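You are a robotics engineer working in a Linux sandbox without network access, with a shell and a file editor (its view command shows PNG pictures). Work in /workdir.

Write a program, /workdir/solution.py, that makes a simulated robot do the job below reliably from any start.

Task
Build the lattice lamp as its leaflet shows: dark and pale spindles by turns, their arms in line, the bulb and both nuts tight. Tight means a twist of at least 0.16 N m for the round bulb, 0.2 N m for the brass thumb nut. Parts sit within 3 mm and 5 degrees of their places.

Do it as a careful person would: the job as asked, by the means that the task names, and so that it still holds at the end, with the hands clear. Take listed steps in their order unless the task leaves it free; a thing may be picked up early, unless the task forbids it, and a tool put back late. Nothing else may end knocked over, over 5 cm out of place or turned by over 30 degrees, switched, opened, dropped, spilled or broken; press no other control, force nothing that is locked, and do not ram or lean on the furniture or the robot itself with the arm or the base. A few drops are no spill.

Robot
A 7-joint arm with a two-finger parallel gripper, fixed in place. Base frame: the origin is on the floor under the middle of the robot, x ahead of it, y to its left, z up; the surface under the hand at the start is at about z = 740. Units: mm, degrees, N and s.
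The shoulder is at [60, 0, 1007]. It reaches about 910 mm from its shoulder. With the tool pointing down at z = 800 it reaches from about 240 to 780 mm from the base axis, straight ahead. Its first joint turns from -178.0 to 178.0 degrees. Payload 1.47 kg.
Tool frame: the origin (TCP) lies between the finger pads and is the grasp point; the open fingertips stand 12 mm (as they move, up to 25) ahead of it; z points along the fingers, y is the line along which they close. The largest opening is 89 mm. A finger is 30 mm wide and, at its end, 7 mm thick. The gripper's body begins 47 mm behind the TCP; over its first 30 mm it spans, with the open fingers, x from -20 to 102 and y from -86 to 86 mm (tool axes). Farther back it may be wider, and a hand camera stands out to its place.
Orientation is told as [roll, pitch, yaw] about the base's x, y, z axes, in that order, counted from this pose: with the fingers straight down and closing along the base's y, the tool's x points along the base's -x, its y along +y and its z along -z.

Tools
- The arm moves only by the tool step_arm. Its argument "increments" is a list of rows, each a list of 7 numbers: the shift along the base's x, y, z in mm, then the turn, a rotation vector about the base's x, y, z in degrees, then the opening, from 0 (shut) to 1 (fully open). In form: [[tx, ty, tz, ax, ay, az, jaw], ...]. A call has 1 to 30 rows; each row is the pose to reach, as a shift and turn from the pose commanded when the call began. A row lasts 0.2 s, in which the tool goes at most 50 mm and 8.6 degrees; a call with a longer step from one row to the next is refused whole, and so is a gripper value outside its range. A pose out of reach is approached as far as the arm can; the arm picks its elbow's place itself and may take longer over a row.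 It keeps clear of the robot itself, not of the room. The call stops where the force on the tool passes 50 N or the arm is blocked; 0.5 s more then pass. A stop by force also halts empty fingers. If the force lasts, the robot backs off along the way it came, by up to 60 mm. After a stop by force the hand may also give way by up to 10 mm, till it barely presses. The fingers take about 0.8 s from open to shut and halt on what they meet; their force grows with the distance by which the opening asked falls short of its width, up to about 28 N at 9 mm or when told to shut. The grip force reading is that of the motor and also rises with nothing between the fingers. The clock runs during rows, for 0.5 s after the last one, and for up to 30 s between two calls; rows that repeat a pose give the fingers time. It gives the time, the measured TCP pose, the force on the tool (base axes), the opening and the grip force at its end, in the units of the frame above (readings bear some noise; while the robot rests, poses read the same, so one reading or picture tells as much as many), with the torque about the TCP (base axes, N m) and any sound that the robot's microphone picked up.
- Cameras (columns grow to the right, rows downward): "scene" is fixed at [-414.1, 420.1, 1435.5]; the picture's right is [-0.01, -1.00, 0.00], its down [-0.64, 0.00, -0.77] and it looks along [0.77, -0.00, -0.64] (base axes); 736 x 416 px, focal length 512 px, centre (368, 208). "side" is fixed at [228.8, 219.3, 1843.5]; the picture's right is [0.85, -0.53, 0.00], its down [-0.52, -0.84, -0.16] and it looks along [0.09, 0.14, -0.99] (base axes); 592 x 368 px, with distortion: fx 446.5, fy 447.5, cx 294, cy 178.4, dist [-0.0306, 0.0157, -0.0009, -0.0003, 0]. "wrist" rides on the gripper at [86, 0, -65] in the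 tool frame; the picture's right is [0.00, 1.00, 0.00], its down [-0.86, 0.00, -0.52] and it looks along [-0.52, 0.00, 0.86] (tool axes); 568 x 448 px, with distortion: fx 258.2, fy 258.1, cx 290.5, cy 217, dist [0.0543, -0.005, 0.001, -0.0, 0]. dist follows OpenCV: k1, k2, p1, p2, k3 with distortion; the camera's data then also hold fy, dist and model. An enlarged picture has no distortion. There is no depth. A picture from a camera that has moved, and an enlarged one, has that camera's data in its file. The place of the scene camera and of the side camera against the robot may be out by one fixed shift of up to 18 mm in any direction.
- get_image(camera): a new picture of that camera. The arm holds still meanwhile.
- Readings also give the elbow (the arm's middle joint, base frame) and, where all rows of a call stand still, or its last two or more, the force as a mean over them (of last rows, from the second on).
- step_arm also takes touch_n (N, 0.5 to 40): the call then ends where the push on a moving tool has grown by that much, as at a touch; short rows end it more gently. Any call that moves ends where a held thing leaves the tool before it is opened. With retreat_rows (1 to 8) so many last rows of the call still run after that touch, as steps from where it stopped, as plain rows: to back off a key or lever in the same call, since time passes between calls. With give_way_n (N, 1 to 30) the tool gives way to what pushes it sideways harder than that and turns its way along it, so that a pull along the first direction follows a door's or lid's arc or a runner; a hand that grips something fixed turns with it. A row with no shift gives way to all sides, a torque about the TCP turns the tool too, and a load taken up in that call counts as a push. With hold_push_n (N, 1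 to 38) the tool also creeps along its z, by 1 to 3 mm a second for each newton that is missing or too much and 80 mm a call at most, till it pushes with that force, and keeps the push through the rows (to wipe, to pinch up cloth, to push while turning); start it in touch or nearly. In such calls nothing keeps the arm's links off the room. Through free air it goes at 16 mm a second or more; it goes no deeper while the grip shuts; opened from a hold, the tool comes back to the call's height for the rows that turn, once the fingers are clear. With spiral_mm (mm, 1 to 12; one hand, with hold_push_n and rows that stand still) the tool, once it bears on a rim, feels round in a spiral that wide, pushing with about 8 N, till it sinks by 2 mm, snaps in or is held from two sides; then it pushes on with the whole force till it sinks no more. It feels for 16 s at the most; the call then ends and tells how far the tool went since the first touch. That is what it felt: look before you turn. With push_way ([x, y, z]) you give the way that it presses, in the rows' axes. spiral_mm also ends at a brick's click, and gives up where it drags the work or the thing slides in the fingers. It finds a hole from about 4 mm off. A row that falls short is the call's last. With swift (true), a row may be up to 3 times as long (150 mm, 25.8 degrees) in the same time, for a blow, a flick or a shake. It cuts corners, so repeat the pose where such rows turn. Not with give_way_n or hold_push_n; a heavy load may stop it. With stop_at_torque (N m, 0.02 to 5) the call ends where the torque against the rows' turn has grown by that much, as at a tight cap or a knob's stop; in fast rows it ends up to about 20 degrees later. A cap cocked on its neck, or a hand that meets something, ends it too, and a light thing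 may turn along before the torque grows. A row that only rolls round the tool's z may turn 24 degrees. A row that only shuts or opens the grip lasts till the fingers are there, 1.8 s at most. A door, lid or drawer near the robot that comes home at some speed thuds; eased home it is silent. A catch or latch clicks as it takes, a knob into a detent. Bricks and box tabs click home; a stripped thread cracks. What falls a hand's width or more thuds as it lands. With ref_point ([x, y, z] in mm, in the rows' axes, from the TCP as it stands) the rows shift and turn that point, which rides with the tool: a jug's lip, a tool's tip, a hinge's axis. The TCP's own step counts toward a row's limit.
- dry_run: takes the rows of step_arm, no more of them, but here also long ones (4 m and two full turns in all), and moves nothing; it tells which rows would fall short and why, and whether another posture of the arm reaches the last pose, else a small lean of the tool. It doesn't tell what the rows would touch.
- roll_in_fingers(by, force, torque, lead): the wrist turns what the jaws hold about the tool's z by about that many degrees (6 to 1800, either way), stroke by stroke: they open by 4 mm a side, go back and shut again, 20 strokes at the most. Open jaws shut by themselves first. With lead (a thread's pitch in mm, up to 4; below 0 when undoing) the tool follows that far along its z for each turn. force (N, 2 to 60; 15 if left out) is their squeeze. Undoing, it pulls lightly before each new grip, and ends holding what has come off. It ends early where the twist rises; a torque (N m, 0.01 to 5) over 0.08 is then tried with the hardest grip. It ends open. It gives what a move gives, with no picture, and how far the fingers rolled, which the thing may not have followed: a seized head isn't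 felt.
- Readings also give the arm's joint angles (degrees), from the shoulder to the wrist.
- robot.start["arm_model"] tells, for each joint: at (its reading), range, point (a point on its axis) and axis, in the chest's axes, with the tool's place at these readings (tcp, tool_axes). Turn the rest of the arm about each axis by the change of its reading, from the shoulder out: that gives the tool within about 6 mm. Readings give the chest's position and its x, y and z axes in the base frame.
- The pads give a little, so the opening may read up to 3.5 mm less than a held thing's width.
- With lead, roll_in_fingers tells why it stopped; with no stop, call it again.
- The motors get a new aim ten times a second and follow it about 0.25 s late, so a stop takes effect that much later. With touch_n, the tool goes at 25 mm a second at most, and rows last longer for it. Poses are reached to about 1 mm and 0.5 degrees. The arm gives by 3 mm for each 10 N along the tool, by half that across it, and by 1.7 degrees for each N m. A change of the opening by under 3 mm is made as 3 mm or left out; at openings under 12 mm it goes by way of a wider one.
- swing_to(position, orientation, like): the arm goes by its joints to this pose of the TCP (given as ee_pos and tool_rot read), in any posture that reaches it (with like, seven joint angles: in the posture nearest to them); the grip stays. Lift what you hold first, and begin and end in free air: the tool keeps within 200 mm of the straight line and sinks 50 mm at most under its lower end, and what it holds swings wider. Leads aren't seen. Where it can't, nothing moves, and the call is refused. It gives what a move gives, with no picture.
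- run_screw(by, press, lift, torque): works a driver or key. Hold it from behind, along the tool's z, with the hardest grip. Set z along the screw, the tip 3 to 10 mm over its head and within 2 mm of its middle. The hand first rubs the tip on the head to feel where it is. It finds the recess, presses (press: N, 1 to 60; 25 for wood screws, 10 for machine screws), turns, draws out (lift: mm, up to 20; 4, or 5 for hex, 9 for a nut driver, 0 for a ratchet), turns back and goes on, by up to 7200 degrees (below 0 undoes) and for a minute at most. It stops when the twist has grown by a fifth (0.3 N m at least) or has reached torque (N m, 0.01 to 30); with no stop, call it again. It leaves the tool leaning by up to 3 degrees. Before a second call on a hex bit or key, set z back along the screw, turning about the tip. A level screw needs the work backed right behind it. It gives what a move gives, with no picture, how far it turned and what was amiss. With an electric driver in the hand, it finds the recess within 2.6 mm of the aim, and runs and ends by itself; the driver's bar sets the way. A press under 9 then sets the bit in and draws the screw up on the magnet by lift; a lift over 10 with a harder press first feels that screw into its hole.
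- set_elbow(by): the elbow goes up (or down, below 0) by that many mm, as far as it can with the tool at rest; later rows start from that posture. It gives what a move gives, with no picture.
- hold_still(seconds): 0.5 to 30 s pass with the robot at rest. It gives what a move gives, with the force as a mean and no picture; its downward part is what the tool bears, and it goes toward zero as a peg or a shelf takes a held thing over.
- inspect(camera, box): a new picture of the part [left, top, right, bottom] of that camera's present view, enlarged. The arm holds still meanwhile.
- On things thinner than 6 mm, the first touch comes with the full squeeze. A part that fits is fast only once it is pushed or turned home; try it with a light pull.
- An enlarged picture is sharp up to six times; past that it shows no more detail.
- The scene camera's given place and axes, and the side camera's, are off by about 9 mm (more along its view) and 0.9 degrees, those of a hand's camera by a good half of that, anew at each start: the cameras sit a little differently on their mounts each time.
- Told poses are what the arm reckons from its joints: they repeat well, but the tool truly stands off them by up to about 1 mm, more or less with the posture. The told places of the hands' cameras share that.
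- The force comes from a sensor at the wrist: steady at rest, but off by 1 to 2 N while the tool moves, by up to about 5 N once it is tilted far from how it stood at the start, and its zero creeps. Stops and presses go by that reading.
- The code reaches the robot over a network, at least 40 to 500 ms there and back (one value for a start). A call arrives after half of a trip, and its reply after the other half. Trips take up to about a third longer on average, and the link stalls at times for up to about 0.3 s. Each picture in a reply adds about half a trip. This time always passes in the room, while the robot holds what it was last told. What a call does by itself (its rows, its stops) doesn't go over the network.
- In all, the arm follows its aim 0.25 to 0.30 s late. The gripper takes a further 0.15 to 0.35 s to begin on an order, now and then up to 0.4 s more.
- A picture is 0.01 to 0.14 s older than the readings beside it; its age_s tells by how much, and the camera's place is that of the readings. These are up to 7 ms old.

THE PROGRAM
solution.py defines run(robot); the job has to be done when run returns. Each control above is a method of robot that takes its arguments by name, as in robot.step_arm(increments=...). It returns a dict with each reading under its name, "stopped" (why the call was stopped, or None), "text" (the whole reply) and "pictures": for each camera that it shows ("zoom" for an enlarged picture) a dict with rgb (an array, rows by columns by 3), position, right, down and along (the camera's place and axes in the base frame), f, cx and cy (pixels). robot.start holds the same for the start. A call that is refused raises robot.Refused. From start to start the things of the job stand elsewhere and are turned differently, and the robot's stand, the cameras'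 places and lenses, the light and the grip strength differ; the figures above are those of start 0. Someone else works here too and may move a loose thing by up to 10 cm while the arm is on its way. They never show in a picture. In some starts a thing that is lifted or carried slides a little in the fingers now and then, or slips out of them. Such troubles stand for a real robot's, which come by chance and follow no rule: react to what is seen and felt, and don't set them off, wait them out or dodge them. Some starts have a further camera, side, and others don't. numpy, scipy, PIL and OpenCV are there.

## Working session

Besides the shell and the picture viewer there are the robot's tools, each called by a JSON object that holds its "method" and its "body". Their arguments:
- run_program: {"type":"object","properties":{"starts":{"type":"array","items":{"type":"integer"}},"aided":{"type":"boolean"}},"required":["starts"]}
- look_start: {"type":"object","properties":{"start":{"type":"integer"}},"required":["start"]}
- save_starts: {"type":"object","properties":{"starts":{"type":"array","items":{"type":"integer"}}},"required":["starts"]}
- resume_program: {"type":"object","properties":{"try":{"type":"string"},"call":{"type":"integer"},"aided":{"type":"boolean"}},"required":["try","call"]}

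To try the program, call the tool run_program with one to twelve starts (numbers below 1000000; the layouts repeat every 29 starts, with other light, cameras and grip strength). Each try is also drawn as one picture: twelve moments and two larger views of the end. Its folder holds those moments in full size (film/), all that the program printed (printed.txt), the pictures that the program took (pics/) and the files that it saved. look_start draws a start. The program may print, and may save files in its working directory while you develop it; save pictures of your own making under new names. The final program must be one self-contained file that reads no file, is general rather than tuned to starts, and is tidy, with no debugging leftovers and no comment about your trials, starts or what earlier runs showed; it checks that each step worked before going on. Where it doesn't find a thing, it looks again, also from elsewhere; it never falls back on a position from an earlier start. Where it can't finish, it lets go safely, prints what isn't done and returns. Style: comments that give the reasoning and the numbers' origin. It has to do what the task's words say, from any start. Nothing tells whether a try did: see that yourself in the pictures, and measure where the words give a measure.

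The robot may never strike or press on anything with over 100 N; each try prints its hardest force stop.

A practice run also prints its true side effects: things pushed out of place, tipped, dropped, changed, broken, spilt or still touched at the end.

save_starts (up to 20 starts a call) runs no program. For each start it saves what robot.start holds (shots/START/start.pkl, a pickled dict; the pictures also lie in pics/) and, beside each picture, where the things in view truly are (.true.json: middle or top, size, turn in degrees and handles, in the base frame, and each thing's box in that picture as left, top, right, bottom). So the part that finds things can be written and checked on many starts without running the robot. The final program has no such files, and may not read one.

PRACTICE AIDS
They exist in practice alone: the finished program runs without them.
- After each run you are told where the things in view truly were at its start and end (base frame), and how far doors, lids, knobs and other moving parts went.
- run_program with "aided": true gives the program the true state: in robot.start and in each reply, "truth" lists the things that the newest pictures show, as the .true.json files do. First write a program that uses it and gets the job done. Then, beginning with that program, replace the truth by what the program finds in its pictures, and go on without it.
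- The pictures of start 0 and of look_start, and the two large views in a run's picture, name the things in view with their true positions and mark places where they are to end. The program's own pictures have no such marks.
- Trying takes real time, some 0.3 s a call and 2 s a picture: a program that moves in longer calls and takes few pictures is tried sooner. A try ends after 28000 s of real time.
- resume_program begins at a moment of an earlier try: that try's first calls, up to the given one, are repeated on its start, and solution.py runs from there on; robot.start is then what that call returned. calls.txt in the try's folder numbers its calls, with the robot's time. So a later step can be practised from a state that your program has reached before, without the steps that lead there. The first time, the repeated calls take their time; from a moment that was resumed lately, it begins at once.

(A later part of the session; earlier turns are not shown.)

```bash
cd /workdir; cat dev/h.py dev/x17.py dev/off.py dev/dv.py; cat dg.sh; cat src/50_arm.py
```

```text
# ---- development harness ----
import pickle, time, builtins, os, traceback
from PIL import Image
np.set_printoptions(suppress=True,precision=2,linewidth=170)
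_log=open('log.txt','w')
def log(*a): builtins.print(*a,file=_log,flush=True)
def print(*a): log('PRINT',*a); builtins.print(*a)
def show(T): return np.r_[T[:3,3].round(1), Rotation.from_matrix(T[:3,:3]).as_euler('xyz',degrees=True).round(1)].tolist()
def diff(A,B):
    "B against A: shift of the origin and turn, base axes"
    return np.r_[(B[:3,3]-A[:3,3]).round(1),np.degrees(untwist(B@inverse(A))[3:]).round(1)].tolist()
class Proxy:
    def __init__(s,robot,n=0): s.r=robot; s.n=n; s.start=robot.start; s.Refused=robot.Refused; s.truth=None
    def __getattr__(s,name):
        def call(**k):
            r=getattr(s.r,name)(**k); s.n+=1
            if r.get('truth'): s.truth=r['truth']
            if name not in ('get_image','inspect','hold_still'):
                o={a:b for a,b in k.items() if a!='increments'}
                inc=k.get('increments'); d=f"{len(inc)}x{np.round(inc[-1],1).tolist()}" if inc else ''
                if name=='dry_run': log(f'  #{s.n} dry',r['text'][:200]); return r
                st=(r['stopped'] or '').replace('the force on the tool changed by as much as was asked','TOUCH')
                log(f"  #{s.n} {name if name!='step_arm' else ''}{d}{o or ''} -> {r['ee_pos']} F{r['wrist_force']} T{r['ft_torque']} w{r['gripper_width']} {'j'+str(np.round(r['joint angles']).astype(int).tolist()) if len(k.get('increments',()))>8 else ''} {st[:170]}".replace(', ',',').replace('.0,',',').replace('.0]',']'))
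                t=r['text']
                if name in('roll_in_fingers',) or 'sound' in t or 'spiral_mm' in k: log('    TEXT',' | '.join(l for l in t.split('\n') if not l.startswith(('ee_pos','tool_rot','wrist_f','ft_t','gripper_w','grip_f','joint a','elbow','chest','time','joints allow','mean f'))))
            return r
        return call
def overlay(view,things,others=()):
    im=(255*(view.rgb/255.)**.7).astype('uint8')
    for t in things:
        X,n=view.outline(t.shape,t.pose,[o for o in others if o is not t])
        for u in view.project(X)[0]: cv2.circle(im,(int(round(u[0])),int(round(u[1]))),0,(0,255,255),-1)
    return im
def state(w):
    return dict(n=w.robot.n,things=[(t.kind,t.pose.copy(),t.place) for t in w.table.things],outline=w.table.outline,error=w.arm.camera.error,mount=w.arm.camera.mount,tone=w.arm.camera.table_tone,jaw=w.arm.jaw,aim=w.arm.aim,
        held=w.table.things.index(w.held) if w.held else None,in_hand=w.in_hand,grip=grips(w.held.kind).index(w.grip) if w.held else None,extra={k:v for k,v in vars(w).items() if isinstance(v,(int,float,str,np.ndarray,set))})
def checkpoint(w,name=''):
    os.makedirs('ck',exist_ok=True); d=state(w); d['start']=w.start0; pickle.dump(d,open(f'ck/{w.robot.n}.pkl','wb')); log('CHECKPOINT',w.robot.n,name,'t',w.arm.reply['time'])
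_W=[]
def _view(s,picture,_old=Arm.view):
    v=_old(s,picture)
    if _W:
        w=_W[0]; w.track(); os.makedirs('v',exist_ok=True); v.n=w.robot.n
        pic=dict(picture); pic['rgb']=cv2.imencode('.png',np.ascontiguousarray(picture['rgb'][...,:3]))[1]
        pickle.dump(dict(state(w),pic=pic,tool=s.pose,opening=s.opening,truth=w.robot.truth),open(f'v/{v.n}.pkl','wb'))
    return v
Arm.view=_view
_M=[]
def _match(thing,views,others,_old=match):
    r=_old(thing,views,others)
    if _W and views and hasattr(views[-1],'n') and not _W[0].__dict__.get('quiet'):
        v=views[-1]; v.drawn=getattr(v,'drawn',{}); v.drawn[thing.kind,tuple((thing.centre/30).round())]=Thing(thing.kind,thing.pose.copy(),thing.shape); _M.append((v,thing.kind,r,thing.pose.copy()))
    return r
match=_match
def flush():
    for v in {id(m[0]):m[0] for m in _M}.values(): Image.fromarray(overlay(v,v.drawn.values())).save(f'v/{v.n}.jpg',quality=92)
    out=list(_M); _M.clear(); return out
def true_error(w,kind,pose):
    c=apply(pose,SHAPES[kind].centre); T=[q for q in (w.robot.truth or []) if q.get('name','').replace('bored ','')==kind and 'centre' in q]
    if not T: return ''
    q=min(T,key=lambda q:np.linalg.norm(q['centre']-c)); lean=angle_between(pose[:3,2],UP)
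    return f"TRUE {(q['centre']-c).round(1).tolist()} tilt {min(q.get('tilt',0),180-q.get('tilt',0))} vs {min(lean,180-lean):.1f}"+(f" yaw {(q['yaw']-bearing(pose[:3,0])+90)%180-90:.1f}" if kind!='post' else '')
def sc(m): return f'{m[2][0]:.2f}/{m[2][1]}'
def wrapm(cls,name,after,before=None):
    if not hasattr(cls,name): return
    old=getattr(cls,name)
    def new(s,*a,**k):
        b=before(s,*a,**k) if before else None; r=None
        try: r=old(s,*a,**k); return r
        finally:
            try: after(s,r,b,*a,**k)
            except Exception: log(traceback.format_exc()[-300:])
    setattr(cls,name,new)
def _look(w,r,b,t,*a):
    m=flush(); log('look',m[-1][0].n,t.kind,sc(m[-1]),diff(b,t.pose),true_error(w,t.kind,t.pose))
wrapm(Worker,'look',_look,lambda w,t,*a:t.pose.copy())
def _take(w,r,b,p,*a):
    m=flush(); log('take',m and m[-1][0].n,m and sc(m[-1]),m and diff(b,m[-1][3]),m and true_error(w,p.thing.kind,m[-1][3]),'w',w.arm.opening)
wrapm(Worker,'take',_take,lambda w,p,*a:p.thing.pose.copy())
def _lih(w,r,b,v,*a):
    m=flush(); t=w.held; log('in hand',v.n,' '.join(sc(x) for x in m),diff(m[0][3],m[-1][3]),'ACCEPTED' if np.abs(b-w.in_hand).max()>1e-6 else '',true_error(w,t.kind,m[0][3]))
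wrapm(Worker,'look_in_hand',_lih,lambda w,*a:w.in_hand.copy())
def _lap(w,r,b,v):
    t=w.held; match(t,[v],w.table.others(t)); m=flush(); log('along panel',v.n,sc(m[-1]),'change in panel axes',show(inverse(b)@w.in_hand))
wrapm(Worker,'look_along_panel',_lap,lambda w,*a:w.in_hand.copy())
def _refit(tb,r,b,base,*a):
    flush(); log('refit',base.kind,f'{r[0]:.2f}/{r[1]}',diff(b,base.pose))
wrapm(Table,'refit',_refit,lambda tb,base,*a:base.pose.copy())
wrapm(Worker,'lower',lambda w,r,b,goal,*a:log('lowered',((w.arm.pose@w.in_hand)[:3,3]-goal[:3,3]).round(1).tolist(),'calls',w.robot.n-b),lambda w,*a:w.robot.n)
def _verify(w,r,b,t,*a):
    m=flush(); T=twin(t.kind,m[-1][3],b); log('judge',m[-1][0].n,t.name,r,sc(m[-1]),diff(b@shift(*SHAPES[t.kind].centre),T@shift(*SHAPES[t.kind].centre)),true_error(w,t.kind,m[-1][3]))
wrapm(Builder,'sight',lambda w,r,b,p,v:p.kind=='panel' and log('sight panel',r and show(inverse(w.goal(p)[1])@r.pose)))
def _fit(thing,views,others,st,slacks=(3., 2., 1.2, .7, .4, .3),_old=fit):
    _old(thing,views,others,st,slacks)
    if _W and getattr(_W[0],'lining',None) is not None and 'spindle' in thing.kind: thing.te=true_error(_W[0],thing.kind,thing.pose).split(' ')[-1]; _W[0].lining.append(thing); match(thing,views,others)
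fit=_fit
def _lined(w,r,b):
    flush(); P=w.table.plinth.pose
    for k in range(0,len(w.lining),10): log('arms',' '.join(f"{wrap(2*(bearing(t.pose[:3,0])-bearing(P[:3,0])))/2:.1f}({t.te})" for t in w.lining[k:k+10]))
    w.lining=None
wrapm(Builder,'line_up_arms',_lined,lambda w:setattr(w,'lining',[]))
wrapm(Builder,'push_flat',lambda w,r,b,t,y:log('PUSHED FLAT',t.place,round(y,1)))
wrapm(Builder,'start_thread',lambda w,r,b:log('STARTED THREAD'))
wrapm(Builder,'judge',_verify,lambda w,t,*a:w.goal(t)[1].copy())
def _confirm(w,r,b,t,V):
    if len(V)>2: m=flush(); log('confirm',t.kind,sc(m[-1]),show(t.pose))
wrapm(Worker,'confirm',_confirm)
def _plan(w,p,b,place,things,*a):
    if p: log(f'plan {place.name} cost {p.cost:.1f} tilt {p.grip.tilt} final {p.final} take',show(p.source@p.grip.tool),'put',show(p.goal@p.grip.tool),f'{time.process_time()-b:.1f}s')
wrapm(Builder,'plan',_plan,lambda *a:time.process_time())
def _quiet(tb,*a):
    _W[0].quiet=True; return list(tb.things),time.process_time()
def _rec(tb,r,b,*a):
    w=_W[0]; w.quiet=False; log(f'recognise {time.process_time()-b[1]:.0f}s missing',{k:tb.missing(k) for k in KIT if tb.missing(k)},'gone',[t.kind for t in b[0] if t not in tb.things])
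    for t in tb.things:
        if t not in b[0]: log('  +' if len(b[0])<3 else '+',t.kind,f'{getattr(t,"sc",0):.2f}/{getattr(t,"ed",0):.2f}',show(t.pose),true_error(w,t.kind,t.pose))
    log('  rejected',[(t.kind,round(float(t.sc),2),t.centre.round().tolist()) for t in sorted((t for t in tb.rejected if not any(overlap(t,o) for o in tb.things)),key=lambda t:-t.sc)[:3]])
wrapm(Table,'recognise',_rec,_quiet)
def _trials(s,*a,_old=Table.trials):
    for q,e,t in _old(s,*a): t.sc=q; t.ed=e; yield q,e,t
Table.trials=_trials
wrapm(Builder,'install',lambda w,r,b,p:None,lambda w,p:checkpoint(w,'BUILD '+p.name))
wrapm(Builder,'recover',lambda w,r,b,*a:None,lambda w,p,*a:(checkpoint(w,'RECOVER '+p.name),side(w,w.arm.pose[:3,3]-[0,0,40],110),log('TRUTH',[(q['name'][-7:],q['centre'],q['tilt']) for q in w.robot.truth or [] if np.linalg.norm(np.array(q['centre'])-w.arm.pose[:3,3])<250])))
def begin(robot,ck=None):
    if ck is None:
        w=Builder(Proxy(robot)); w.start0={k:v for k,v in robot.start.items()}
    else:
        d=pickle.load(open(f'/workdir/runs/{ck[0]}/ck/{ck[1]}.pkl','rb')); p=Proxy(robot,d['n']); p.start=d['start']; w=Builder(p); w.start0=d['start']
        vars(w).update(d['extra']); w.arm.note(robot.start); w.arm.jaw=d['jaw']; w.arm.aim=d.get('aim',w.arm.pose); w.arm.camera.error=d['error']; w.arm.camera.table_tone=d['tone']; w.table.outline=d['outline']
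        for k,T,b in d['things']: t=Thing(k,T); t.place=b; w.table.things.append(t)
        w.table.plinth=w.table.things[0]; w.held=None if d['held'] is None else w.table.things[d['held']]; w.in_hand=d['in_hand']
        if w.held: w.grip=grips(w.held.kind)[d['grip']]
    _W.append(w); return w
def side(w,p,h=70,cam='scene',name=None):
    sc=w.start0['pictures'][cam]; c=np.array(p)-sc['position']; d=c@sc['along']; u=sc['cx']+sc['f']*(c@sc['right'])/d; v=sc['cy']+sc['f']*(c@sc['down'])/d; r=sc['f']*h/d; H,W=sc['rgb'].shape[:2]
    pic=w.robot.inspect(camera=cam,box=[max(0,u-r*1.3),max(0,v-r),min(W,u+r*1.3),min(H,v+r)])['pictures']['zoom']
    os.makedirs('v',exist_ok=True); Image.fromarray((255*(pic['rgb'][...,:3]/255.)**.7).astype('uint8')).save(f'v/{w.robot.n}s.jpg',quality=92)
# full run with injected drops (the fingers open at a random moment soon after the lift)
CK=None
ONLY=None
PATIENCE=7
class Dropper:
    def __init__(s,robot): s.r=robot; s.start=robot.start; s.Refused=robot.Refused; s.left=None
    def __getattr__(s,name): return getattr(s.r,name)
    def step_arm(s,increments,**k):
        w=_W[0]
        if s.left is not None and w.held:
            if len(increments)>=s.left:
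                rows=[list(r) for r in increments[:s.left+3]]
                for r in rows[s.left-1:]: r[6]=min(1.,(w.grip.width+14)/89)
                s.r.step_arm(increments=rows); s.left=None; w.robot.n+=1
                r=dict(s.r.step_arm(increments=[[0,0,0,0,0,0,0.]])); r['stopped']='the held thing left the tool'; log('PRINT DROPPED',w.held.kind,r['ee_pos']); return r
            s.left-=len(increments)
        return s.r.step_arm(increments=increments,**k)
def run(robot):
    d=Dropper(robot); w=begin(d,CK)
    rng=np.random.default_rng(int(abs(w.start0['ee_pos'][0])*10))
    try:
        if not CK: w.survey()
        w.read_leaflet()
        if ONLY: w.places=[p for p in w.places if any(k in p.name for k in ONLY)]
        names=[p.name for p in w.places if p.kind not in('nut','panel','bulb')]
        todo=[] if CK else list(rng.choice(names,3,replace=False))+['left nut','right nut']+['bulb']*(rng.random()<.5)
        old=w.fetch
        def fetch(place):
            if place.name in todo: todo.remove(place.name); d.left=int(rng.integers(7,26))
            return old(place)
        w.fetch=fetch
        w.build(); checkpoint(w,'end'); w.empty_hand()
    except Exception as e:
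        log('FAIL',repr(e),[f'{f.name}:{f.lineno}' for f in traceback.extract_tb(e.__traceback__) if f.name!='new']); checkpoint(w,'fail')
        side(w,w.arm.pose[:3,3],70)
    print('undone',[p.name for p in w.undone()],[t.place for t in w.askew])
    side(w,w.table.plinth.centre,140)
exec(open('/workdir/dev/dv.py').read())
class FA(Arm):
    def __init__(s,cam): s.shoulder=np.array([60,0,1007.]); s.joints=np.zeros(7); s.pose=hand_pose((400,100,1080),90); s.camera=cam; s.opening=40.
def world(s):
    cam=Camera(); th,ol,cam.error,cam.table_tone=pickle.load(open(f'/workdir/dev/world{s}.pkl','rb'))
    tb=Table(cam); tb.things=[Thing(*x) for x in th]; tb.plinth=tb.things[0]; tb.outline=ol
    b=Builder.__new__(Builder); b.arm=FA(cam); b.table=tb; b.planner=Planner(b.arm,tb); b.held=None; b.read_leaflet(); return b
def prebuild(b,upto='panel'):
    for p in b.places:
        if p.name==upto: return p
        L=b.table.loose(p.kind)
        if not L: L=[Thing(p.kind,np.eye(4))]; b.table.things+=L
        L[0].pose=b.goal(p)[1]; L[0].place=p.name
def ckworld(run,n):
    d=pickle.load(open(glob.glob(f'/workdir/runs/*{run}')[-1]+f'/ck/{n}.pkl','rb')); cam=Camera(); cam.error=d['error']; cam.mount=d['mount']
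    tb=Table(cam); tb.outline=d['outline']
    for k,T,p in d['things']: t=Thing(k,T); t.place=p; tb.things.append(t)
    tb.plinth=tb.things[0]
    b=Builder.__new__(Builder); b.arm=FA(cam); b.table=tb; b.planner=Planner(b.arm,tb); b.held=None; b.read_leaflet(); return b
import sys, glob, pickle, time, json
sys.path.insert(0,'/workdir/dev')
from PIL import Image
import functools
for _f in sorted(glob.glob('/workdir/src/*.py')): exec(compile(open(_f).read(),_f,'exec'))
if 'finger_screen' not in globals():
    @functools.lru_cache(None)
    def finger_screen(w): return Shape(*[Box((-17,17),sorted((s*(w/2-1),s*(w/2+14))),(-45,27)) for s in (1,-1)])
    SHAPES={}
_C=Camera
def Camera():
    c=_C.__new__(_C); c.mount=shift(86,0,-65)@turn('z',90)@turn('x',-31.13); c.error=np.eye(4); c.table_tone=np.array([5.05,.03,.12],np.float32); return c
def oldview(p,cam):
    T=np.eye(4); T[:3,:3]=p['R']; T[:3,3]=p['p']; return View(p,T,p['width'],cam)
def overlay(view,things,others=(),s=2,crop=True,gamma=.7,pad=12):
    im=cv2.resize((255*(view.rgb/255.)**gamma).astype('uint8'),None,fx=s,fy=s,interpolation=cv2.INTER_CUBIC); al=[]
    for t in things:
        X,n=view.outline(t.shape,t.pose,[o for o in others if o is not t]); uv=(view.project(X)[0]+.5)*s-.5; al.append(uv)
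        for u in uv: cv2.circle(im,(int(round(u[0])),int(round(u[1]))),1 if s>1.5 else 0,(0,255,255),-1)
    if crop and sum(map(len,al)):
        al=np.vstack(al); lo=np.maximum(al.min(0)-pad*s,0).astype(int); hi=(al.max(0)+pad*s).astype(int); im=im[lo[1]:hi[1],lo[0]:hi[0]]
    return im
def hs(ims):
    h=max(i.shape[0] for i in ims); return np.hstack([np.pad(i,((0,h-i.shape[0]),(0,2),(0,0))) for i in ims])
def vs(ims):
    w=max(i.shape[1] for i in ims); return np.vstack([np.pad(i,((0,2),(0,w-i.shape[1]),(0,0))) for i in ims])
def sv(im,n='m'): Image.fromarray(im).save(f'/workdir/v/{n}.png')
def show(T): return np.r_[T[:3,3].round(1), Rotation.from_matrix(T[:3,:3]).as_euler('xyz',degrees=True).round(2)].tolist()
def tune(build,dims,thing,views,others=(),steps=(1.,.5,.25,.1),fixed=(),refit=None):
    "coordinate search of dims on a sharp edge score"
    def score():
        thing.shape=SHAPES[thing.kind]=build(**dims); tot=0;n=0
        for v in views:
            X,nn=v.outline(thing.shape,thing.pose,others,gap=3.)
            if len(X)<3: continue
            o,s,sg=v.nearest_edges(X,nn,slack); tot+=(s*(np.exp(-.5*(o/sg)**2)-.4)).sum()
        return tot
    for st in steps:
        slack=max(st*.9,.25)
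        for rep in range(2):
            for k in dims:
                if k in fixed: continue
                x=dims[k]; c=[]
                for d in (-1,-.5,0,.5,1):
                    dims[k]=x+d*st; c.append((score(),-abs(d),dims[k]))
                dims[k]=round(max(c)[2],3)
            score()
            if refit: refit(slack)
    return dims
np.set_printoptions(suppress=True,precision=2,linewidth=170)
def onz(v,uv,z):
    r=v.ray(np.array(uv,float)); e=v.pose[:3,3]; return e+r*(z-e[2])/r[2]
def tri(*pairs):
    A=np.zeros((3,3));b=np.zeros(3)
    for v,uv in pairs:
        r=unit(v.ray(np.array(uv,float))); M=np.eye(3)-np.outer(r,r); A+=M; b+=M@v.pose[:3,3]
    return np.linalg.solve(A,b)
def truth(s):
    tr=json.load(open(f'/workdir/shots/{s}/pics/000_scene.true.json')); return tr if isinstance(tr,list) else tr['things']
STARTS=(1,2,4,8,10,13,14,17,18,19)
def loadworld(s):
    L=pickle.load(open(f'/workdir/runs/007_start{s}/log.pkl','rb')); cam=Camera(); th,ol,cam.error,cam.table_tone=pickle.load(open(f'/workdir/dev/world{s}.pkl','rb'))
    tb=Table(cam); tb.things=[Thing(*x) for x in th]; tb.plinth=tb.things[0]; tb.outline=ol
    return tb,[oldview(p,cam) for p in L[:20]]
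def loadview(run,n,cam=None):
    d=pickle.load(open(sorted(glob.glob(f'/workdir/runs/*{run}'))[-1]+f'/v/{n}.pkl','rb'))
    if cam is None: cam=Camera(); cam.error=d['error']; cam.mount=d.get('mount',cam.mount); cam.table_tone=d['tone']
    if d['pic']['rgb'].ndim<3: d['pic']['rgb']=cv2.imdecode(d['pic']['rgb'],1)
    v=View(d['pic'],d['tool'],d['opening'],cam); v.d=d
    v.things=[Thing(k,T) for k,T,b in d['things']]
    for t,x in zip(v.things,d['things']): t.place=x[2][0] if isinstance(x[2],tuple) else x[2]
    v.held=None if d['held'] is None else v.things[d['held']]
    return v
def loadside(run,n):
    p=pickle.load(open(sorted(glob.glob(f'/workdir/runs/*{run}'))[-1]+f'/v/{n}s.pkl','rb')); return View(p,shift(0,0,5000),50,Camera())
# digest of a run's log
grep -v '^  #\|^  +' /workdir/runs/$1/log.txt | cut -c1-${2:-170}


# ---------------------------------------------------------------------------
# Moving the arm.
# ---------------------------------------------------------------------------
TOOL_DOWN = turn('y', 180.)     # the pose that told orientations are counted from
FULL_OPENING = 89.
SPAN = 646.     # from shoulder to wrist, with the elbow still bent by 10 degrees


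class Arm:
    """The robot's controls in terms of tool poses."""

    def __init__(self, robot):
        self.robot = robot
        self.jaw, self.elbow_roll = 1., 0.
        self.note(robot.start)
        self.aim, self.free_force = self.pose, np.zeros(3)
        model = robot.start['arm_model']
        self.shoulder = np.array(robot.start['chest position']) + model['point'][0]
        self.camera = Camera(robot.start['pictures']['wrist'], self.pose)

    def note(self, reply):
        self.reply = reply
        self.pose = shift(*reply['ee_pos'])
        self.pose[:3, :3] = Rotation.from_euler('xyz', reply['tool_rot'], degrees=True).as_matrix()
        self.pose = self.pose @ TOOL_DOWN
        self.opening = reply['gripper_width']
        self.force, self.torque = np.array(reply['wrist_force']), np.array(reply['ft_torque'])
        self.joints = np.array(reply['joint angles'])
        return reply['stopped']

    def rest(self):
        """Let the arm settle, which takes it longer than a call lasts, and read where it is.

        Rows count from the pose last commanded, which the joints' steps of 0.1 degrees miss by up to
        0.5 mm.  So that aim is kept track of, and drawn only part of the way to each reading."""
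        self.note(self.robot.hold_still(seconds=.5))
        miss = untwist(inverse(self.aim) @ self.pose)
        if np.linalg.norm(self.force - self.free_force) < 4:
            self.aim = self.aim @ twist(miss * (.4 if np.linalg.norm(miss[:3]) < 1.3 else .8))

    def view(self, picture):
        return View(picture, self.pose, self.opening, self.camera)

    def wide(self):
        self.rest()
        return self.view(self.robot.get_image(camera='wrist')['pictures']['wrist'])

    def zoom(self, points, margin=12.):
        """An enlarged picture of the points and so many mm around them."""
        self.rest()
        camera = self.camera
        local = apply(inverse(self.pose @ camera.mount @ camera.error), points)
        scale = camera.f / np.maximum(local[:, 2:], 20.)
        uv = camera.middle + scale * local[:, :2]
        low, high = np.clip([(uv - scale * margin).min(axis=0), (uv + scale * margin).max(axis=0)], 0, camera.size)
        size = camera.size * np.clip(((high - low) / camera.size).max(), .2, 1.)
        corner = np.clip((low + high - size) / 2, 0, camera.size - size)
        box = [int(v) for v in np.r_[corner, corner + size]]
        return self.view(self.robot.inspect(camera='wrist', box=box)['pictures']['zoom'])

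    def posture(self, T):
        """Wrist point, forearm direction, distance from the shoulder, wrist bend and roll, elbow up.

        From the arm's model: upper arm 298, forearm 351 with its axis 12.7 degrees off the line
        to the elbow, and a wrist that lies 247 behind the TCP and 76 beside the tool's axis."""
        z, x = T[..., :3, 2], T[..., :3, 0]
        wrist = knuckle = T[..., :3, 3] - 247 * z
        for _ in range(5):
            line = wrist - self.shoulder
            span = np.linalg.norm(line, axis=-1)
            corner = np.arccos(np.clip((span ** 2 + 351 ** 2 - 298 ** 2) / (2 * 351 * span), -1, 1))
            pitch = (np.arcsin(line[..., 2] / span) - corner - np.radians(12.7))[..., None]
            forearm = np.cos(pitch) * unit(line * [1, 1, 0]) + np.sin(pitch) * UP
            cos = (forearm * z).sum(axis=-1)
            outward = np.cross(z, unit(np.cross(UP, line)))
            across = forearm - cos[..., None] * z
            forward = (across * outward).sum(axis=-1)
            # As the wrist straightens and bends back, the arm keeps to the plane of shoulder and tool.
            beside = unit(across + np.maximum(.4 - forward, 0.)[..., None] * outward)
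            wrist = knuckle - 76 * beside
        roll = np.arctan2((np.cross(beside, x) * z).sum(axis=-1), (beside * x).sum(axis=-1))
        return wrist, forearm, span, np.degrees(np.arctan2(forward, cos)), np.degrees(roll)

    def strain(self, T):
        """A cost for each pose that grows toward the arm's limits and is endless beyond them."""
        wrist, forearm, span, bend, roll = self.posture(T)
        sideways = np.degrees(np.arcsin(np.clip((T[..., :3, 2] * unit(np.cross(UP, forearm))).sum(axis=-1), -1, 1)))
        near = np.minimum(*(np.linalg.norm((P - self.shoulder)[..., :2], axis=-1) for P in (wrist, T[..., :3, 3])))
        # Each limit with the stretch before it over which the cost rises to 1.
        limits = [(span, SPAN, 28.), (np.abs(roll), 181., 35.), (-bend, 10., 45.), (bend, 135., 20.),
                  (np.abs(sideways), 80., 45.), (-near, -170., 70.)]
        return sum(np.where(value < limit, np.maximum(1 - (limit - value) / stretch, 0.), np.inf)
                   for value, limit, stretch in limits)

    def polar(self, T):
        """A pose as bearing and distance from the first joint, height, the tool's lean (2) and its roll."""
        line = T[:3, 3] - self.shoulder
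        R = turn('z', -bearing(line))[:3, :3] @ T[:3, :3]
        axis = np.cross(-UP, R[:, 2])
        lean = unit(axis) * angle_between(-UP, R[:, 2])
        upright = Rotation.from_rotvec(-lean, degrees=True).as_matrix() @ R
        return np.array([bearing(line), np.hypot(*line[:2]), T[2, 3], lean[0], lean[1], -bearing(upright[:, 0])])

    def from_polar(self, v):
        lean = twist(np.r_[0, 0, 0, np.radians(v[3:5]), 0])
        return (shift(*self.shoulder[:2], v[2]) @ turn('z', v[0]) @ shift(v[1]) @ lean
                @ turn('z', -v[5]) @ turn('x', 180.))

    def arc(self, start, end, mm=42.):
        """Poses round the first joint; the roll takes the way that the last joint allows."""
        a, b = self.polar(start), self.polar(end)
        a[5] = self.joints[6] + wrap(a[5] - self.joints[6])
        roll = self.posture(end)[4]
        b[5] = roll + wrap(b[5] - roll)
        fine = [self.from_polar(a + t * (b - a)) for t in np.linspace(0, 1, 9)]
        count = 8 * max(self.steps(p, q, mm, 7.5) for p, q in zip(fine, fine[1:]))
        return [self.from_polar(a + t * (b - a)) for t in np.linspace(0, 1, int(count) + 2)[1:]]

    @staticmethod
    def steps(start, end, mm, degrees):
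        change = untwist(inverse(start) @ end)
        return max(np.linalg.norm(change[:3]) / mm, np.degrees(np.linalg.norm(change[3:])) / degrees)

    def line(self, start, end, mm=35.):
        count = int(self.steps(start, end, mm, min(7.5, mm / 3))) + 1
        spin = untwist(inverse(start) @ end) * [0, 0, 0, 1, 1, 1]
        return [shift(*t * (end[:3, 3] - start[:3, 3])) @ start @ twist(t * spin)
                for t in np.linspace(0, 1, count + 1)[1:]]

    def rows(self, poses, origin):
        return [[float(v) for v in np.r_[T[:3, 3] - origin[:3, 3],
                                         np.degrees(untwist(T @ inverse(origin))[3:]), self.jaw]] for T in poses]

    def command(self, control, **arguments):
        """Run one of the controls that choose their own way; tells why it stopped."""
        stopped = self.note(getattr(self.robot, control)(**arguments))
        self.aim = self.pose
        return stopped

    def follow(self, poses, **options):
        """Go through the poses; tells why the arm stopped, if it did."""
        while poses:
            behind = self.steps(self.aim, poses[0], 49., 8.4)       # in rows; more than one where the last call fell short
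            if behind > 8:
                return 'the arm fell short of its way'
            if behind > 1:
                poses = self.line(self.aim, poses[0]) + poses[1:]
            # A call's turn is kept under half a turn, where rotation vectors flip.
            count = 1
            while count < min(len(poses), 30) and self.steps(self.aim, poses[count], 1e9, 150.) < 1:
                count += 1
            stopped = self.note(self.robot.step_arm(increments=self.rows(poses[:count], self.aim), **options))
            lost = stopped or 'hold_push_n' in options or self.steps(poses[count - 1], self.pose, 10., 4.) > 1
            self.aim = self.pose if lost else poses[count - 1]
            if stopped:
                return stopped
            poses = poses[count:]
        return None

    def glide(self, target, mm=35., **options):
        return self.follow(self.line(self.aim, target, mm), **options)

    def raise_elbow(self):
        """The arm's model holds with the elbow on top; it drifts from there on long ways."""
        roll = self.joints[2]
        if 20 < abs(roll) < 160 and abs(roll - self.elbow_roll) > 15 and abs(self.joints[1]) > 12:
            self.command('set_elbow', by=200)
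            self.elbow_roll = self.joints[2]

    def untwist_shoulder(self):
        """Swing to the same tool pose with the third joint back at its middle; needs free air."""
        like = [bearing(self.pose[:3, 3] - self.shoulder), 0., 0., self.joints[3], 0., *self.joints[5:]]
        with contextlib.suppress(self.robot.Refused):       # then the arm works on as it is
            self.command('swing_to', position=self.reply['ee_pos'], orientation=self.reply['tool_rot'],
                         like=[float(angle) for angle in like])

    def set_opening(self, width):
        self.jaw = float(np.clip(width / FULL_OPENING, 0., 1.))
        return self.follow([self.aim])
```

```bash
cd /workdir; grep -v '^  #\|^  +\|^refit\|^in hand\|^lowered\|^take\|^look\|^CHECKPOINT.*BUILD' runs/042_start1/log.txt | cut -c1-230 | tail -70
```

```text
recognise 6s missing {'dark spindle': 1, 'pale spindle': 3} gone []
  rejected [('dark spindle', 0.02, [899.0, -110.0, 748.0]), ('dark spindle', 0.01, [1011.0, 24.0, 759.0]), ('dark spindle', 0.01, [990.0, 3.0, 768.0])]
recognise 26s missing {'dark spindle': 1, 'pale spindle': 3} gone []
  rejected [('dark spindle', 0.03, [140.0, 988.0, 780.0]), ('dark spindle', 0.03, [-105.0, 743.0, 780.0]), ('dark spindle', 0.03, [495.0, 278.0, 802.0])]
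recognise 3s missing {'dark spindle': 1, 'pale spindle': 3} gone []
  rejected [('dark spindle', 0.04, [36.0, 888.0, 769.0]), ('dark spindle', 0.03, [44.0, 867.0, 780.0]), ('dark spindle', 0.02, [57.0, 904.0, 768.0])]
recognise 6s missing {'dark spindle': 1, 'pale spindle': 3} gone []
  rejected [('dark spindle', 0.01, [-71.0, 777.0, 780.0]), ('dark spindle', 0.01, [-43.0, 807.0, 769.0]), ('dark spindle', 0.01, [-68.0, 786.0, 759.0])]
recognise 14s missing {'dark spindle': 1, 'pale spindle': 3} gone []
  rejected [('dark spindle', 0.01, [371.0, 305.0, 802.0]), ('dark spindle', 0.01, [446.0, 405.0, 802.0]), ('pale spindle', 0.01, [601.0, 269.0, 780.0])]
PRINT upper spindle 5: no such part is to be seen
CHECKPOINT 1440 RECOVER upper spindle 5 t 2915.4
TRUTH [(' plinth', [445.0, 312.0, 845.0], 0), ('spindle', [491.0, 304.0, 895.0], 28), ('spindle', [520.0, 349.0, 813.0], 0), ('spindle', [481.0, 288.0, 813.0], 0), ('spindle', [474.0, 283.0, 896.0], 13), ('spindle', [461.0, 258.0,
recognise 14s missing {'dark spindle': 1, 'pale spindle': 3} gone []
  rejected [('dark spindle', 0.03, [458.0, 75.0, 748.0]), ('dark spindle', 0.03, [357.0, 467.0, 748.0]), ('pale spindle', 0.02, [444.0, 57.0, 780.0])]
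recognise 7s missing {'dark spindle': 1, 'pale spindle': 3} gone []
  rejected [('dark spindle', 0.06, [453.0, 204.0, 802.0]), ('dark spindle', 0.03, [395.0, 194.0, 802.0]), ('dark spindle', 0.01, [336.0, 118.0, 780.0])]
recognise 5s missing {'dark spindle': 1, 'pale spindle': 3} gone []
  rejected [('dark spindle', 0.03, [402.0, 352.0, 802.0]), ('dark spindle', 0.02, [391.0, 408.0, 780.0]), ('dark spindle', 0.02, [485.0, 411.0, 802.0])]
recognise 9s missing {'dark spindle': 1, 'pale spindle': 3} gone []
  rejected [('dark spindle', 0.03, [543.0, 490.0, 780.0]), ('dark spindle', 0.03, [477.0, 239.0, 802.0]), ('dark spindle', 0.02, [500.0, 283.0, 802.0])]
recognise 21s missing {'dark spindle': 1, 'pale spindle': 3} gone []
  rejected [('pale spindle', 0.04, [730.0, 176.0, 780.0]), ('dark spindle', 0.04, [-106.0, 743.0, 780.0]), ('dark spindle', 0.03, [137.0, 984.0, 780.0])]
recognise 10s missing {'dark spindle': 1, 'pale spindle': 3} gone []
  rejected [('pale spindle', 0.03, [619.0, 261.0, 769.0]), ('dark spindle', 0.01, [654.0, 240.0, 780.0]), ('pale spindle', 0.01, [731.0, 147.0, 780.0])]
recognise 7s missing {'dark spindle': 1, 'pale spindle': 3} gone []
  rejected [('dark spindle', 0.01, [-43.0, 807.0, 769.0]), ('dark spindle', 0.01, [-115.0, 734.0, 769.0]), ('dark spindle', 0.01, [-68.0, 781.0, 780.0])]
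recognise 5s missing {'dark spindle': 1, 'pale spindle': 3} gone []
  rejected [('dark spindle', 0.02, [64.0, 924.0, 760.0]), ('dark spindle', 0.02, [41.0, 898.0, 780.0]), ('dark spindle', 0.02, [87.0, 946.0, 769.0])]
PRINT upper spindle 5: no such part is to be seen
CHECKPOINT 1630 RECOVER upper spindle 5 t 3333.2
TRUTH []
recognise 8s missing {'dark spindle': 1, 'pale spindle': 3} gone []
  rejected [('dark spindle', 0.02, [18.0, 877.0, 748.0]), ('dark spindle', 0.02, [237.0, 643.0, 791.0]), ('dark spindle', 0.01, [-8.0, 802.0, 761.0])]
recognise 7s missing {'dark spindle': 1, 'pale spindle': 3} gone []
  rejected [('dark spindle', 0.02, [-73.0, 779.0, 780.0]), ('dark spindle', 0.01, [-83.0, 782.0, 759.0]), ('dark spindle', 0.01, [-40.0, 827.0, 760.0])]
recognise 7s missing {'dark spindle': 1, 'pale spindle': 3} gone []
  rejected [('dark spindle', 0.0, [362.0, 662.0, 780.0]), ('dark spindle', 0.0, [292.0, 581.0, 791.0]), ('dark spindle', 0.0, [260.0, 615.0, 791.0])]
recognise 7s missing {'dark spindle': 1, 'pale spindle': 3} gone []
  rejected [('dark spindle', 0.01, [-37.0, 818.0, 780.0]), ('dark spindle', 0.01, [-131.0, 718.0, 780.0]), ('dark spindle', 0.01, [52.0, 898.0, 769.0])]
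recognise 21s missing {'dark spindle': 1, 'pale spindle': 3} gone []
  rejected [('dark spindle', 0.03, [154.0, 1002.0, 770.0]), ('dark spindle', 0.03, [109.0, 965.0, 760.0]), ('dark spindle', 0.03, [197.0, 1006.0, 780.0])]
recognise 5s missing {'dark spindle': 1, 'pale spindle': 3} gone []
  rejected [('dark spindle', 0.04, [54.0, 907.0, 759.0]), ('dark spindle', 0.02, [54.0, 891.0, 780.0]), ('dark spindle', 0.02, [90.0, 951.0, 769.0])]
recognise 7s missing {'dark spindle': 1, 'pale spindle': 3} gone []
  rejected [('dark spindle', 0.01, [51.0, 910.0, 748.0]), ('dark spindle', 0.01, [-87.0, 752.0, 780.0]), ('dark spindle', 0.01, [-53.0, 807.0, 769.0])]
recognise 9s missing {'dark spindle': 1, 'pale spindle': 3} gone []
  rejected [('pale spindle', 0.03, [388.0, 63.0, 768.0]), ('pale spindle', 0.01, [403.0, 53.0, 780.0]), ('dark spindle', 0.01, [406.0, 50.0, 780.0])]
PRINT upper spindle 5: no such part is to be seen
CHECKPOINT 1821 RECOVER upper spindle 5 t 3720.7
TRUTH [('ed post', [424.0, 202.0, 895.0], 0)]
recognise 8s missing {'dark spindle': 1, 'pale spindle': 3} gone []
  rejected [('dark spindle', 0.03, [303.0, 91.0, 748.0]), ('dark spindle', 0.02, [455.0, 200.0, 802.0]), ('dark spindle', 0.02, [488.0, 250.0, 802.0])]
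recognise 6s missing {'dark spindle': 1, 'pale spindle': 3} gone []
  rejected [('dark spindle', 0.04, [419.0, 174.0, 802.0]), ('dark spindle', 0.03, [397.0, 190.0, 802.0]), ('dark spindle', 0.03, [368.0, 208.0, 802.0])]
recognise 9s missing {'dark spindle': 1, 'pale spindle': 3} gone []
  rejected [('dark spindle', 0.04, [528.0, 318.0, 802.0]), ('dark spindle', 0.03, [435.0, 320.0, 802.0]), ('dark spindle', 0.02, [395.0, 70.0, 780.0])]
recognise 8s missing {'dark spindle': 1, 'pale spindle': 3} gone []
  rejected [('dark spindle', 0.01, [795.0, -195.0, 769.0]), ('dark spindle', 0.01, [757.0, -232.0, 768.0]), ('dark spindle', 0.01, [869.0, -141.0, 748.0])]
recognise 24s missing {'dark spindle': 1, 'pale spindle': 3} gone []
  rejected [('dark spindle', 0.03, [-107.0, 744.0, 780.0]), ('dark spindle', 0.03, [138.0, 990.0, 770.0]), ('dark spindle', 0.03, [139.0, 987.0, 780.0])]
recognise 8s missing {'dark spindle': 1, 'pale spindle': 3} gone []
  rejected [('dark spindle', 0.01, [-69.0, 780.0, 780.0]), ('dark spindle', 0.01, [-69.0, 785.0, 760.0]), ('dark spindle', 0.01, [-43.0, 806.0, 768.0])]
recognise 4s missing {'dark spindle': 1, 'pale spindle': 3} gone []
  rejected [('dark spindle', 0.04, [41.0, 894.0, 759.0]), ('dark spindle', 0.01, [36.0, 884.0, 780.0]), ('dark spindle', 0.01, [97.0, 942.0, 780.0])]
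recognise 10s missing {'dark spindle': 1, 'pale spindle': 3} gone []
  rejected [('pale spindle', 0.01, [654.0, 244.0, 769.0]), ('dark spindle', 0.01, [413.0, 429.0, 780.0]), ('dark spindle', 0.01, [415.0, 310.0, 802.0])]
PRINT upper spindle 5: no such part is to be seen
CHECKPOINT 2014 end t 4123.9
PRINT undone ['upper spindle 5', 'upper spindle 1', 'upper spindle 4', 'upper spindle 3', 'upper spindle 2', 'top rail', 'left nut', 'right nut', 'panel'] []
```

```bash
cd /workdir; cat src/30_vision.py | sed -n 1,310p
```

```text
# ---------------------------------------------------------------------------
# Seeing: shapes are fitted to the edges in the hand camera's pictures.
# ---------------------------------------------------------------------------
# Mean and spread of each material's log brightness, red over green and green over blue,
# counted from those of the table top.
TONES = {'table': ((-.1, 0, 0), (.35, .022, .028)), 'floor': ((-.3, .08, -.04), (.15, .025, .025)),
         'dark': ((-1., .12, -.05), (.5, .05, .055)), 'beech': ((-.35, .065, .065), (.35, .022, .028)),
         'pale': ((-.3, .145, .18), (.35, .03, .05)), 'amber': ((-.55, .22, .3), (.22, .045, .15)),
         'brass': ((-.7, .25, .82), (.55, .12, .2)), 'white': ((.1, -.045, -.115), (.35, .03, .035))}


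class Thing:
    """A thing on the table or in the hand."""

    def __init__(self, kind, pose, shape=None):
        self.kind, self.pose, self.shape = kind, pose, shape or SHAPES[kind]
        self.place = None       # its place on the lamp, once it sits there

    @property
    def centre(self):
        return apply(self.pose, self.shape.centre)

    @property
    def lean(self):
        return angle_between(self.pose[:3, 2], UP)


def sample(image, uv):
    """The image's values at pixel places of any array shape."""
    flat = np.clip(uv.reshape(-1, 2), -9, 9999).astype(np.float32)
    count = len(flat)
    flat = np.pad(flat, ((0, 1024 - count % 1024), (0, 0))).reshape(-1, 1024, 2)
    values = cv2.remap(image, flat, None, cv2.INTER_LINEAR)
    return values.reshape(-1, image.shape[2])[:count].reshape(uv.shape[:-1] + image.shape[2:])


class View:
    """A picture without distortion, its edges, and where the camera and the tool were."""

    def __init__(self, picture, tool, opening, camera):
        self.tool, self.opening, self.camera = tool, opening, camera
        self.f = picture['f']
        self.middle = np.array([picture['cx'], picture['cy']]) - .5     # told from the pixel's corner
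        rgb = np.ascontiguousarray(picture['rgb'][..., :3])
        self.size = np.array(rgb.shape[1::-1])
        self.low, self.high = np.zeros(2), self.size - 1.       # corners of the part that holds picture
        if picture.get('dist') is not None:
            lens, ideal = (np.array([[self.f, 0, self.middle[0]], [0, fy, self.middle[1]], [0, 0, 1]])
                           for fy in (picture.get('fy', self.f), self.f))
            maps = cv2.initUndistortRectifyMap(lens, np.array(picture['dist'], float), None, ideal,
                                               rgb.shape[1::-1], cv2.CV_32FC1)
            rgb = cv2.remap(rgb, *maps, cv2.INTER_CUBIC, borderMode=cv2.BORDER_REPLICATE)
            for k in (0, 1):
                filled = np.flatnonzero(((maps[k] >= 0) & (maps[k] <= self.high[k])).all(axis=k))
                self.low[k], self.high[k] = filled[0], filled[-1]
        self.rgb = rgb
        # Logarithms make steps in brightness and hue independent of the light.
        log = np.log(rgb.astype(np.float32) + 12.)
        r, g, b = log.transpose(2, 0, 1)
        self.tone = cv2.GaussianBlur(np.dstack([(r + g + b) / 3, r - g, g - b]), (0, 0), .8)
        gx, gy = (cv2.Sobel(self.tone, cv2.CV_32F, *d) / 8 for d in ((1, 0), (0, 1)))
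        # Squaring the gradient as a complex number keeps its line but not its sign.
        self.field = np.dstack([(gx * gx - gy * gy).sum(axis=2), (2 * gx * gy).sum(axis=2)])
        self.grain = max(.004, 2.2 * np.sqrt(np.median(np.linalg.norm(self.field, axis=2))))
        self._soft, self._colours = {}, None

    @property
    def pose(self):
        return self.tool @ self.camera.mount @ self.camera.error

    def project(self, X):
        """Pixels and depths of points."""
        local = apply(inverse(self.pose), X)
        depth = np.maximum(local[..., 2], 1.)
        return self.middle + self.f * local[..., :2] / depth[..., None], depth

    def ray(self, uv):
        return np.concatenate([(uv - self.middle) / self.f, np.ones(uv.shape[:-1] + (1,))], -1) @ self.pose[:3, :3].T

    def within(self, uv, margin=2):
        return ((uv >= self.low + margin) & (uv <= self.high - margin)).all(axis=-1)

    def clear(self, X, others):
        """Which points lie in the picture with neither the hand nor another thing before them."""
        eye = self.pose[:3, 3]
        seen = self.within(self.project(X)[0])
        if not seen.any():
            return seen
        middle = X[seen].mean(axis=0)
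        spread = np.linalg.norm(X[seen] - middle, axis=1).max()
        for shape, pose in [(finger_screen(round(self.opening)), self.tool)] + [(t.shape, t.pose) for t in others]:
            offset = apply(pose, shape.centre) - eye
            nearest = np.clip(offset @ unit(middle - eye), 0., np.linalg.norm(middle - eye)) * unit(middle - eye)
            if np.linalg.norm(offset - nearest) < shape.radius + spread and seen.any():
                back = inverse(pose)
                seen[seen] = ~shape.hides(apply(back, eye), apply(back, X[seen]))
        return seen

    def outline(self, shape, pose, others=(), gap=4.):
        """The shape's visible edge points, some pixels apart, and the edges' normals in the picture."""
        uv, depth = self.project(apply(pose, shape.centre))
        if depth < 20 or not self.within(uv, -1.2 * shape.radius * self.f / depth):
            return np.zeros((0, 3)), np.zeros((0, 2))
        P, way = shape.edges(apply(inverse(pose), self.pose[:3, 3]), max(gap * depth / self.f, shape.radius / 45))
        X, way = apply(pose, P), way @ pose[:3, :3].T
        seen = self.within(self.project(X)[0]) if isinstance(shape, Lines) else self.clear(X, others)
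        along = unit(self.project(X[seen] + .2 * way[seen])[0] - self.project(X[seen])[0])
        return X[seen], np.c_[-along[:, 1], along[:, 0]]

    def nearest_edges(self, X, normal, slack):
        """For each point: how far along its normal the likeliest edge lies (px), and its strength (0..1)."""
        uv, depth = self.project(X)
        sigma = np.clip(slack * self.f / depth, 1., 14.)
        reach = int(2.5 * sigma.max()) + 1
        steps = np.arange(-reach, reach + 1.)
        field = sample(self.field, uv[:, None] + steps[:, None] * normal[:, None])
        response = np.sqrt(np.maximum((field * doubled(normal)[:, None]).sum(axis=2), 0.))
        left, mid, right = response[:, :-2], response[:, 1:-1], response[:, 2:]
        offset = steps[1:-1] + .5 * (left - right) / np.minimum(left + right - 2 * mid, -1e-9)
        strength = mid ** 2 / (mid ** 2 + self.grain ** 2) * ((mid >= left) & (mid > right))
        liking = strength * mid ** .5 * np.exp(-.5 * (steps[1:-1] / sigma[:, None]) ** 2)
        best = np.arange(len(X)), liking.argmax(axis=1)
        return np.clip(offset[best], -reach, reach), strength[best], sigma

    def soft(self, blur):
        """The edge field, evened out in strength and spread by so many pixels."""
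        blur = max(.5, round(2 * blur) / 2)
        if blur not in self._soft:
            level = np.linalg.norm(self.field, axis=2, keepdims=True) + (1.5 * self.grain) ** 2
            self._soft = dict(list(self._soft.items())[-2:])        # each takes 2 MB
            self._soft[blur] = cv2.GaussianBlur(self.field / level, (0, 0), blur) * float(np.sqrt(1 + blur * blur / 1.5))
        return self._soft[blur]

    def colour(self, name):
        """For each pixel the chance that it shows this material."""
        if self._colours is None:
            tone = self.tone - self.camera.table_tone
            odds = {key: np.exp(-.5 * (((tone - np.float32(mean)) / np.float32(spread)) ** 2).sum(axis=2))
                    for key, (mean, spread) in TONES.items()}
            total = sum(odds.values()) + .005
            self._colours = {key: (255 * value / total).astype(np.uint8) for key, value in odds.items()}
        return self._colours[name] / np.float32(255)

    def unhidden(self):
        """1 for the pixels that show the room, 0 for the fingers and the empty border."""
        mask = np.zeros(self.rgb.shape[:2], np.float32)
        mask[int(self.low[1]):int(self.high[1]), int(self.low[0]):int(self.high[0])] = 1
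        for box in finger_boxes(self.opening, 3.):
            corners = self.project(apply(self.tool @ box.at, box.skin(999.)))[0]
            cv2.fillConvexPoly(mask, cv2.convexHull(corners.astype(np.int32)), 0)
        return mask


def doubled(normal):
    return np.c_[normal[:, 0] ** 2 - normal[:, 1] ** 2, 2 * normal[:, 0] * normal[:, 1]]


def equations(view, thing, others, slack):
    """Linear equations that tie the thing's and the camera's small motions to the edges seen."""
    X, normal = view.outline(thing.shape, thing.pose, others)
    if len(X) < 6:
        return None
    offset, strength, sigma = view.nearest_edges(X, normal, slack)
    local = apply(inverse(view.pose), X)
    gain = view.f / local[:, 2:] * np.c_[normal, -(normal * local[:, :2]).sum(axis=1) / local[:, 2]]
    world = gain @ view.pose[:3, :3].T
    of_thing = np.c_[world, np.cross(X - thing.centre, world)]
    of_camera = -np.c_[gain, np.cross(local, gain)]
    # Neighbouring points share their errors, so a point counts as 2 px of noise.
    weight = strength / (1 + (offset / sigma) ** 2) ** 2 / np.maximum(sigma, 2.) ** 2
    return of_thing, of_camera, offset, weight


def moved(thing, step):
    """The thing's pose after a shift and a turn about its centre, in base axes."""
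    return shift(*thing.centre) @ twist(step) @ shift(*-thing.centre) @ thing.pose


def doubt(spreads, frame=np.eye(4)):
    """Inverse covariance from three spreads in mm and three in degrees along a frame's axes."""
    axes = np.kron(np.eye(2), frame[:3, :3])
    return axes @ np.diag(1 / np.r_[spreads[:3], np.radians(spreads[3:])] ** 2) @ axes.T


def fit(thing, views, others, stiffness, slacks=(3., 2., 1.2, .7, .4, .3)):
    """Move the thing onto its edges; stiffness tells how firmly it is held to where it was."""
    total = np.zeros(6)
    for slack in slacks:
        H, g = stiffness.copy(), -stiffness @ total
        for view in views:
            rows = equations(view, thing, others, slack)
            if rows:
                J, _, offset, weight = rows
                H += (J.T * weight) @ J
                g += (J.T * weight) @ offset
        step = np.linalg.solve(H, g)
        thing.pose = moved(thing, step)
        total += step


def align(view, landmarks, things):
    """The tool stands off its told pose by a millimetre or so, differently in each posture.  This
    moves the view onto things that are known, so that pictures from several sides agree."""
    stiffness, total = doubt([1.5, 1.5, 1.5, .2, .2, .2]), np.zeros(6)
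    for slack in (3., 2., 1.2, .7, .4, .3):
        H, g = stiffness.copy(), -stiffness @ total
        for thing in landmarks:
            rows = equations(view, thing, [other for other in things if other is not thing], slack)
            if rows:
                _, J, offset, weight = rows
                H += (J.T * weight) @ J
                g += (J.T * weight) @ offset
        step = np.linalg.solve(H, g)
        view.tool = view.pose @ twist(step) @ inverse(view.pose) @ view.tool
        total += step


def match(thing, views, others):
    """The share of the thing's visible edges that the pictures bear out, and their number."""
    hits = count = 0
    for view in views:
        X, normal = view.outline(thing.shape, thing.pose, others)
        if len(X) >= 6:
            offset, strength, sigma = view.nearest_edges(X, normal, .5)
            hits += (strength * np.exp(-.5 * (offset / sigma) ** 2)).sum()
            count += len(X)
    return hits / max(count, 1), count


def evidence(thing, views, others, most=np.inf):
    """Unlike the share, this gains nothing from a pose that hides edges; chance bears out up to 0.4 of them."""
    share, count = match(thing, views, others)
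    return (share - .42) * min(count, most)


def best_of(thing, poses, shifts, views, others, blur):
    """Give the thing that one of the poses, with one of the shifts, which lies best on the edges."""
    scores = np.zeros((len(poses), len(shifts)))
    for k, pose in enumerate(poses):
        count = 0
        for view in views:
            X, normal = view.outline(thing.shape, pose, others, gap=5.)
            if len(X) >= 6:
                uv, depth = view.project(X + shifts[:, None])
                field = sample(view.soft(min(blur * view.f / depth.mean(), 8.)), uv)
                scores[k] += (field * doubled(normal)).sum(axis=(1, 2))
                count += len(X)
        scores[k] /= np.sqrt(count + 20)        # in units of what chance would give
    k, j = np.unravel_index(scores.argmax(), scores.shape)
    thing.pose = shift(*shifts[j]) @ poses[k]


def grid(reach, step):
    """Level shifts within a square."""
    ticks = np.arange(-round(reach / step), round(reach / step) + 1) * step
    return np.array([[x, y, 0.] for x in ticks for y in ticks])


def finger_sightings(views):
    return [(Thing('fingers', view.tool, finger_outline(view.opening)), [view], (), doubt([.01] * 6)) for view in views]


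class Camera:
    """Where the hand camera is told to sit on the tool, and how it truly sits against that."""

    def __init__(self, picture, tool):
        told = shift(*picture['position'])
        told[:3, :3] = Rotation.from_matrix(np.array([picture['right'], picture['down'], picture['along']]).T).as_matrix()
        self.mount = inverse(tool) @ told
        self.f, self.middle = picture['f'], np.array([picture['cx'], picture['cy']])
        self.size = np.array(picture['rgb'].shape[1::-1])
        self.error = np.eye(4)
        self.table_tone = np.array([5.05, .03, .12], np.float32)    # the beige top in average light

    def balance(self, views):
        """Take the table's tone in this light: the commonest one near the usual."""
        tones = np.vstack([view.tone[::6, ::6].reshape(-1, 3) for view in views])
        for width in (1.6, 1.3, 1., .8, .7, .7):
            near = (np.abs(tones - self.table_tone) < width * np.array([.3, .04, .05])).all(axis=1)
            if near.any():
                self.table_tone = np.median(tones[near], axis=0)

    def calibrate(self, sightings, slacks):
        """Fit the error together with things' poses; a sighting is (thing, views, others, stiffness)."""
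        size = 6 + 6 * len(sightings)
        prior = np.zeros((size, size))
        prior[:6, :6] = doubt([5, 5, 5, .6, .6, .6])      # the mount's stated scatter
        for k, sighting in enumerate(sightings, 1):
            prior[6 * k:6 * k + 6, 6 * k:6 * k + 6] = sighting[3]
        total = np.r_[untwist(self.error), np.zeros(size - 6)]
        for slack in slacks:
            H, g = prior.copy(), -prior @ total
            for k, (thing, views, others, _) in enumerate(sightings, 1):
                index = np.r_[0:6, 6 * k:6 * k + 6]
                for view in views:
                    rows = equations(view, thing, others, slack)
                    if rows:
                        J, weight = np.c_[rows[1], rows[0]], rows[3]
                        H[np.ix_(index, index)] += (J.T * weight) @ J
                        g[index] += (J.T * weight) @ rows[2]
            step = np.linalg.solve(H, g)
            total += step
            self.error = self.error @ twist(step[:6])
            for k, sighting in enumerate(sightings, 1):
                sighting[0].pose = moved(sighting[0], step[6 * k:6 * k + 6])
```

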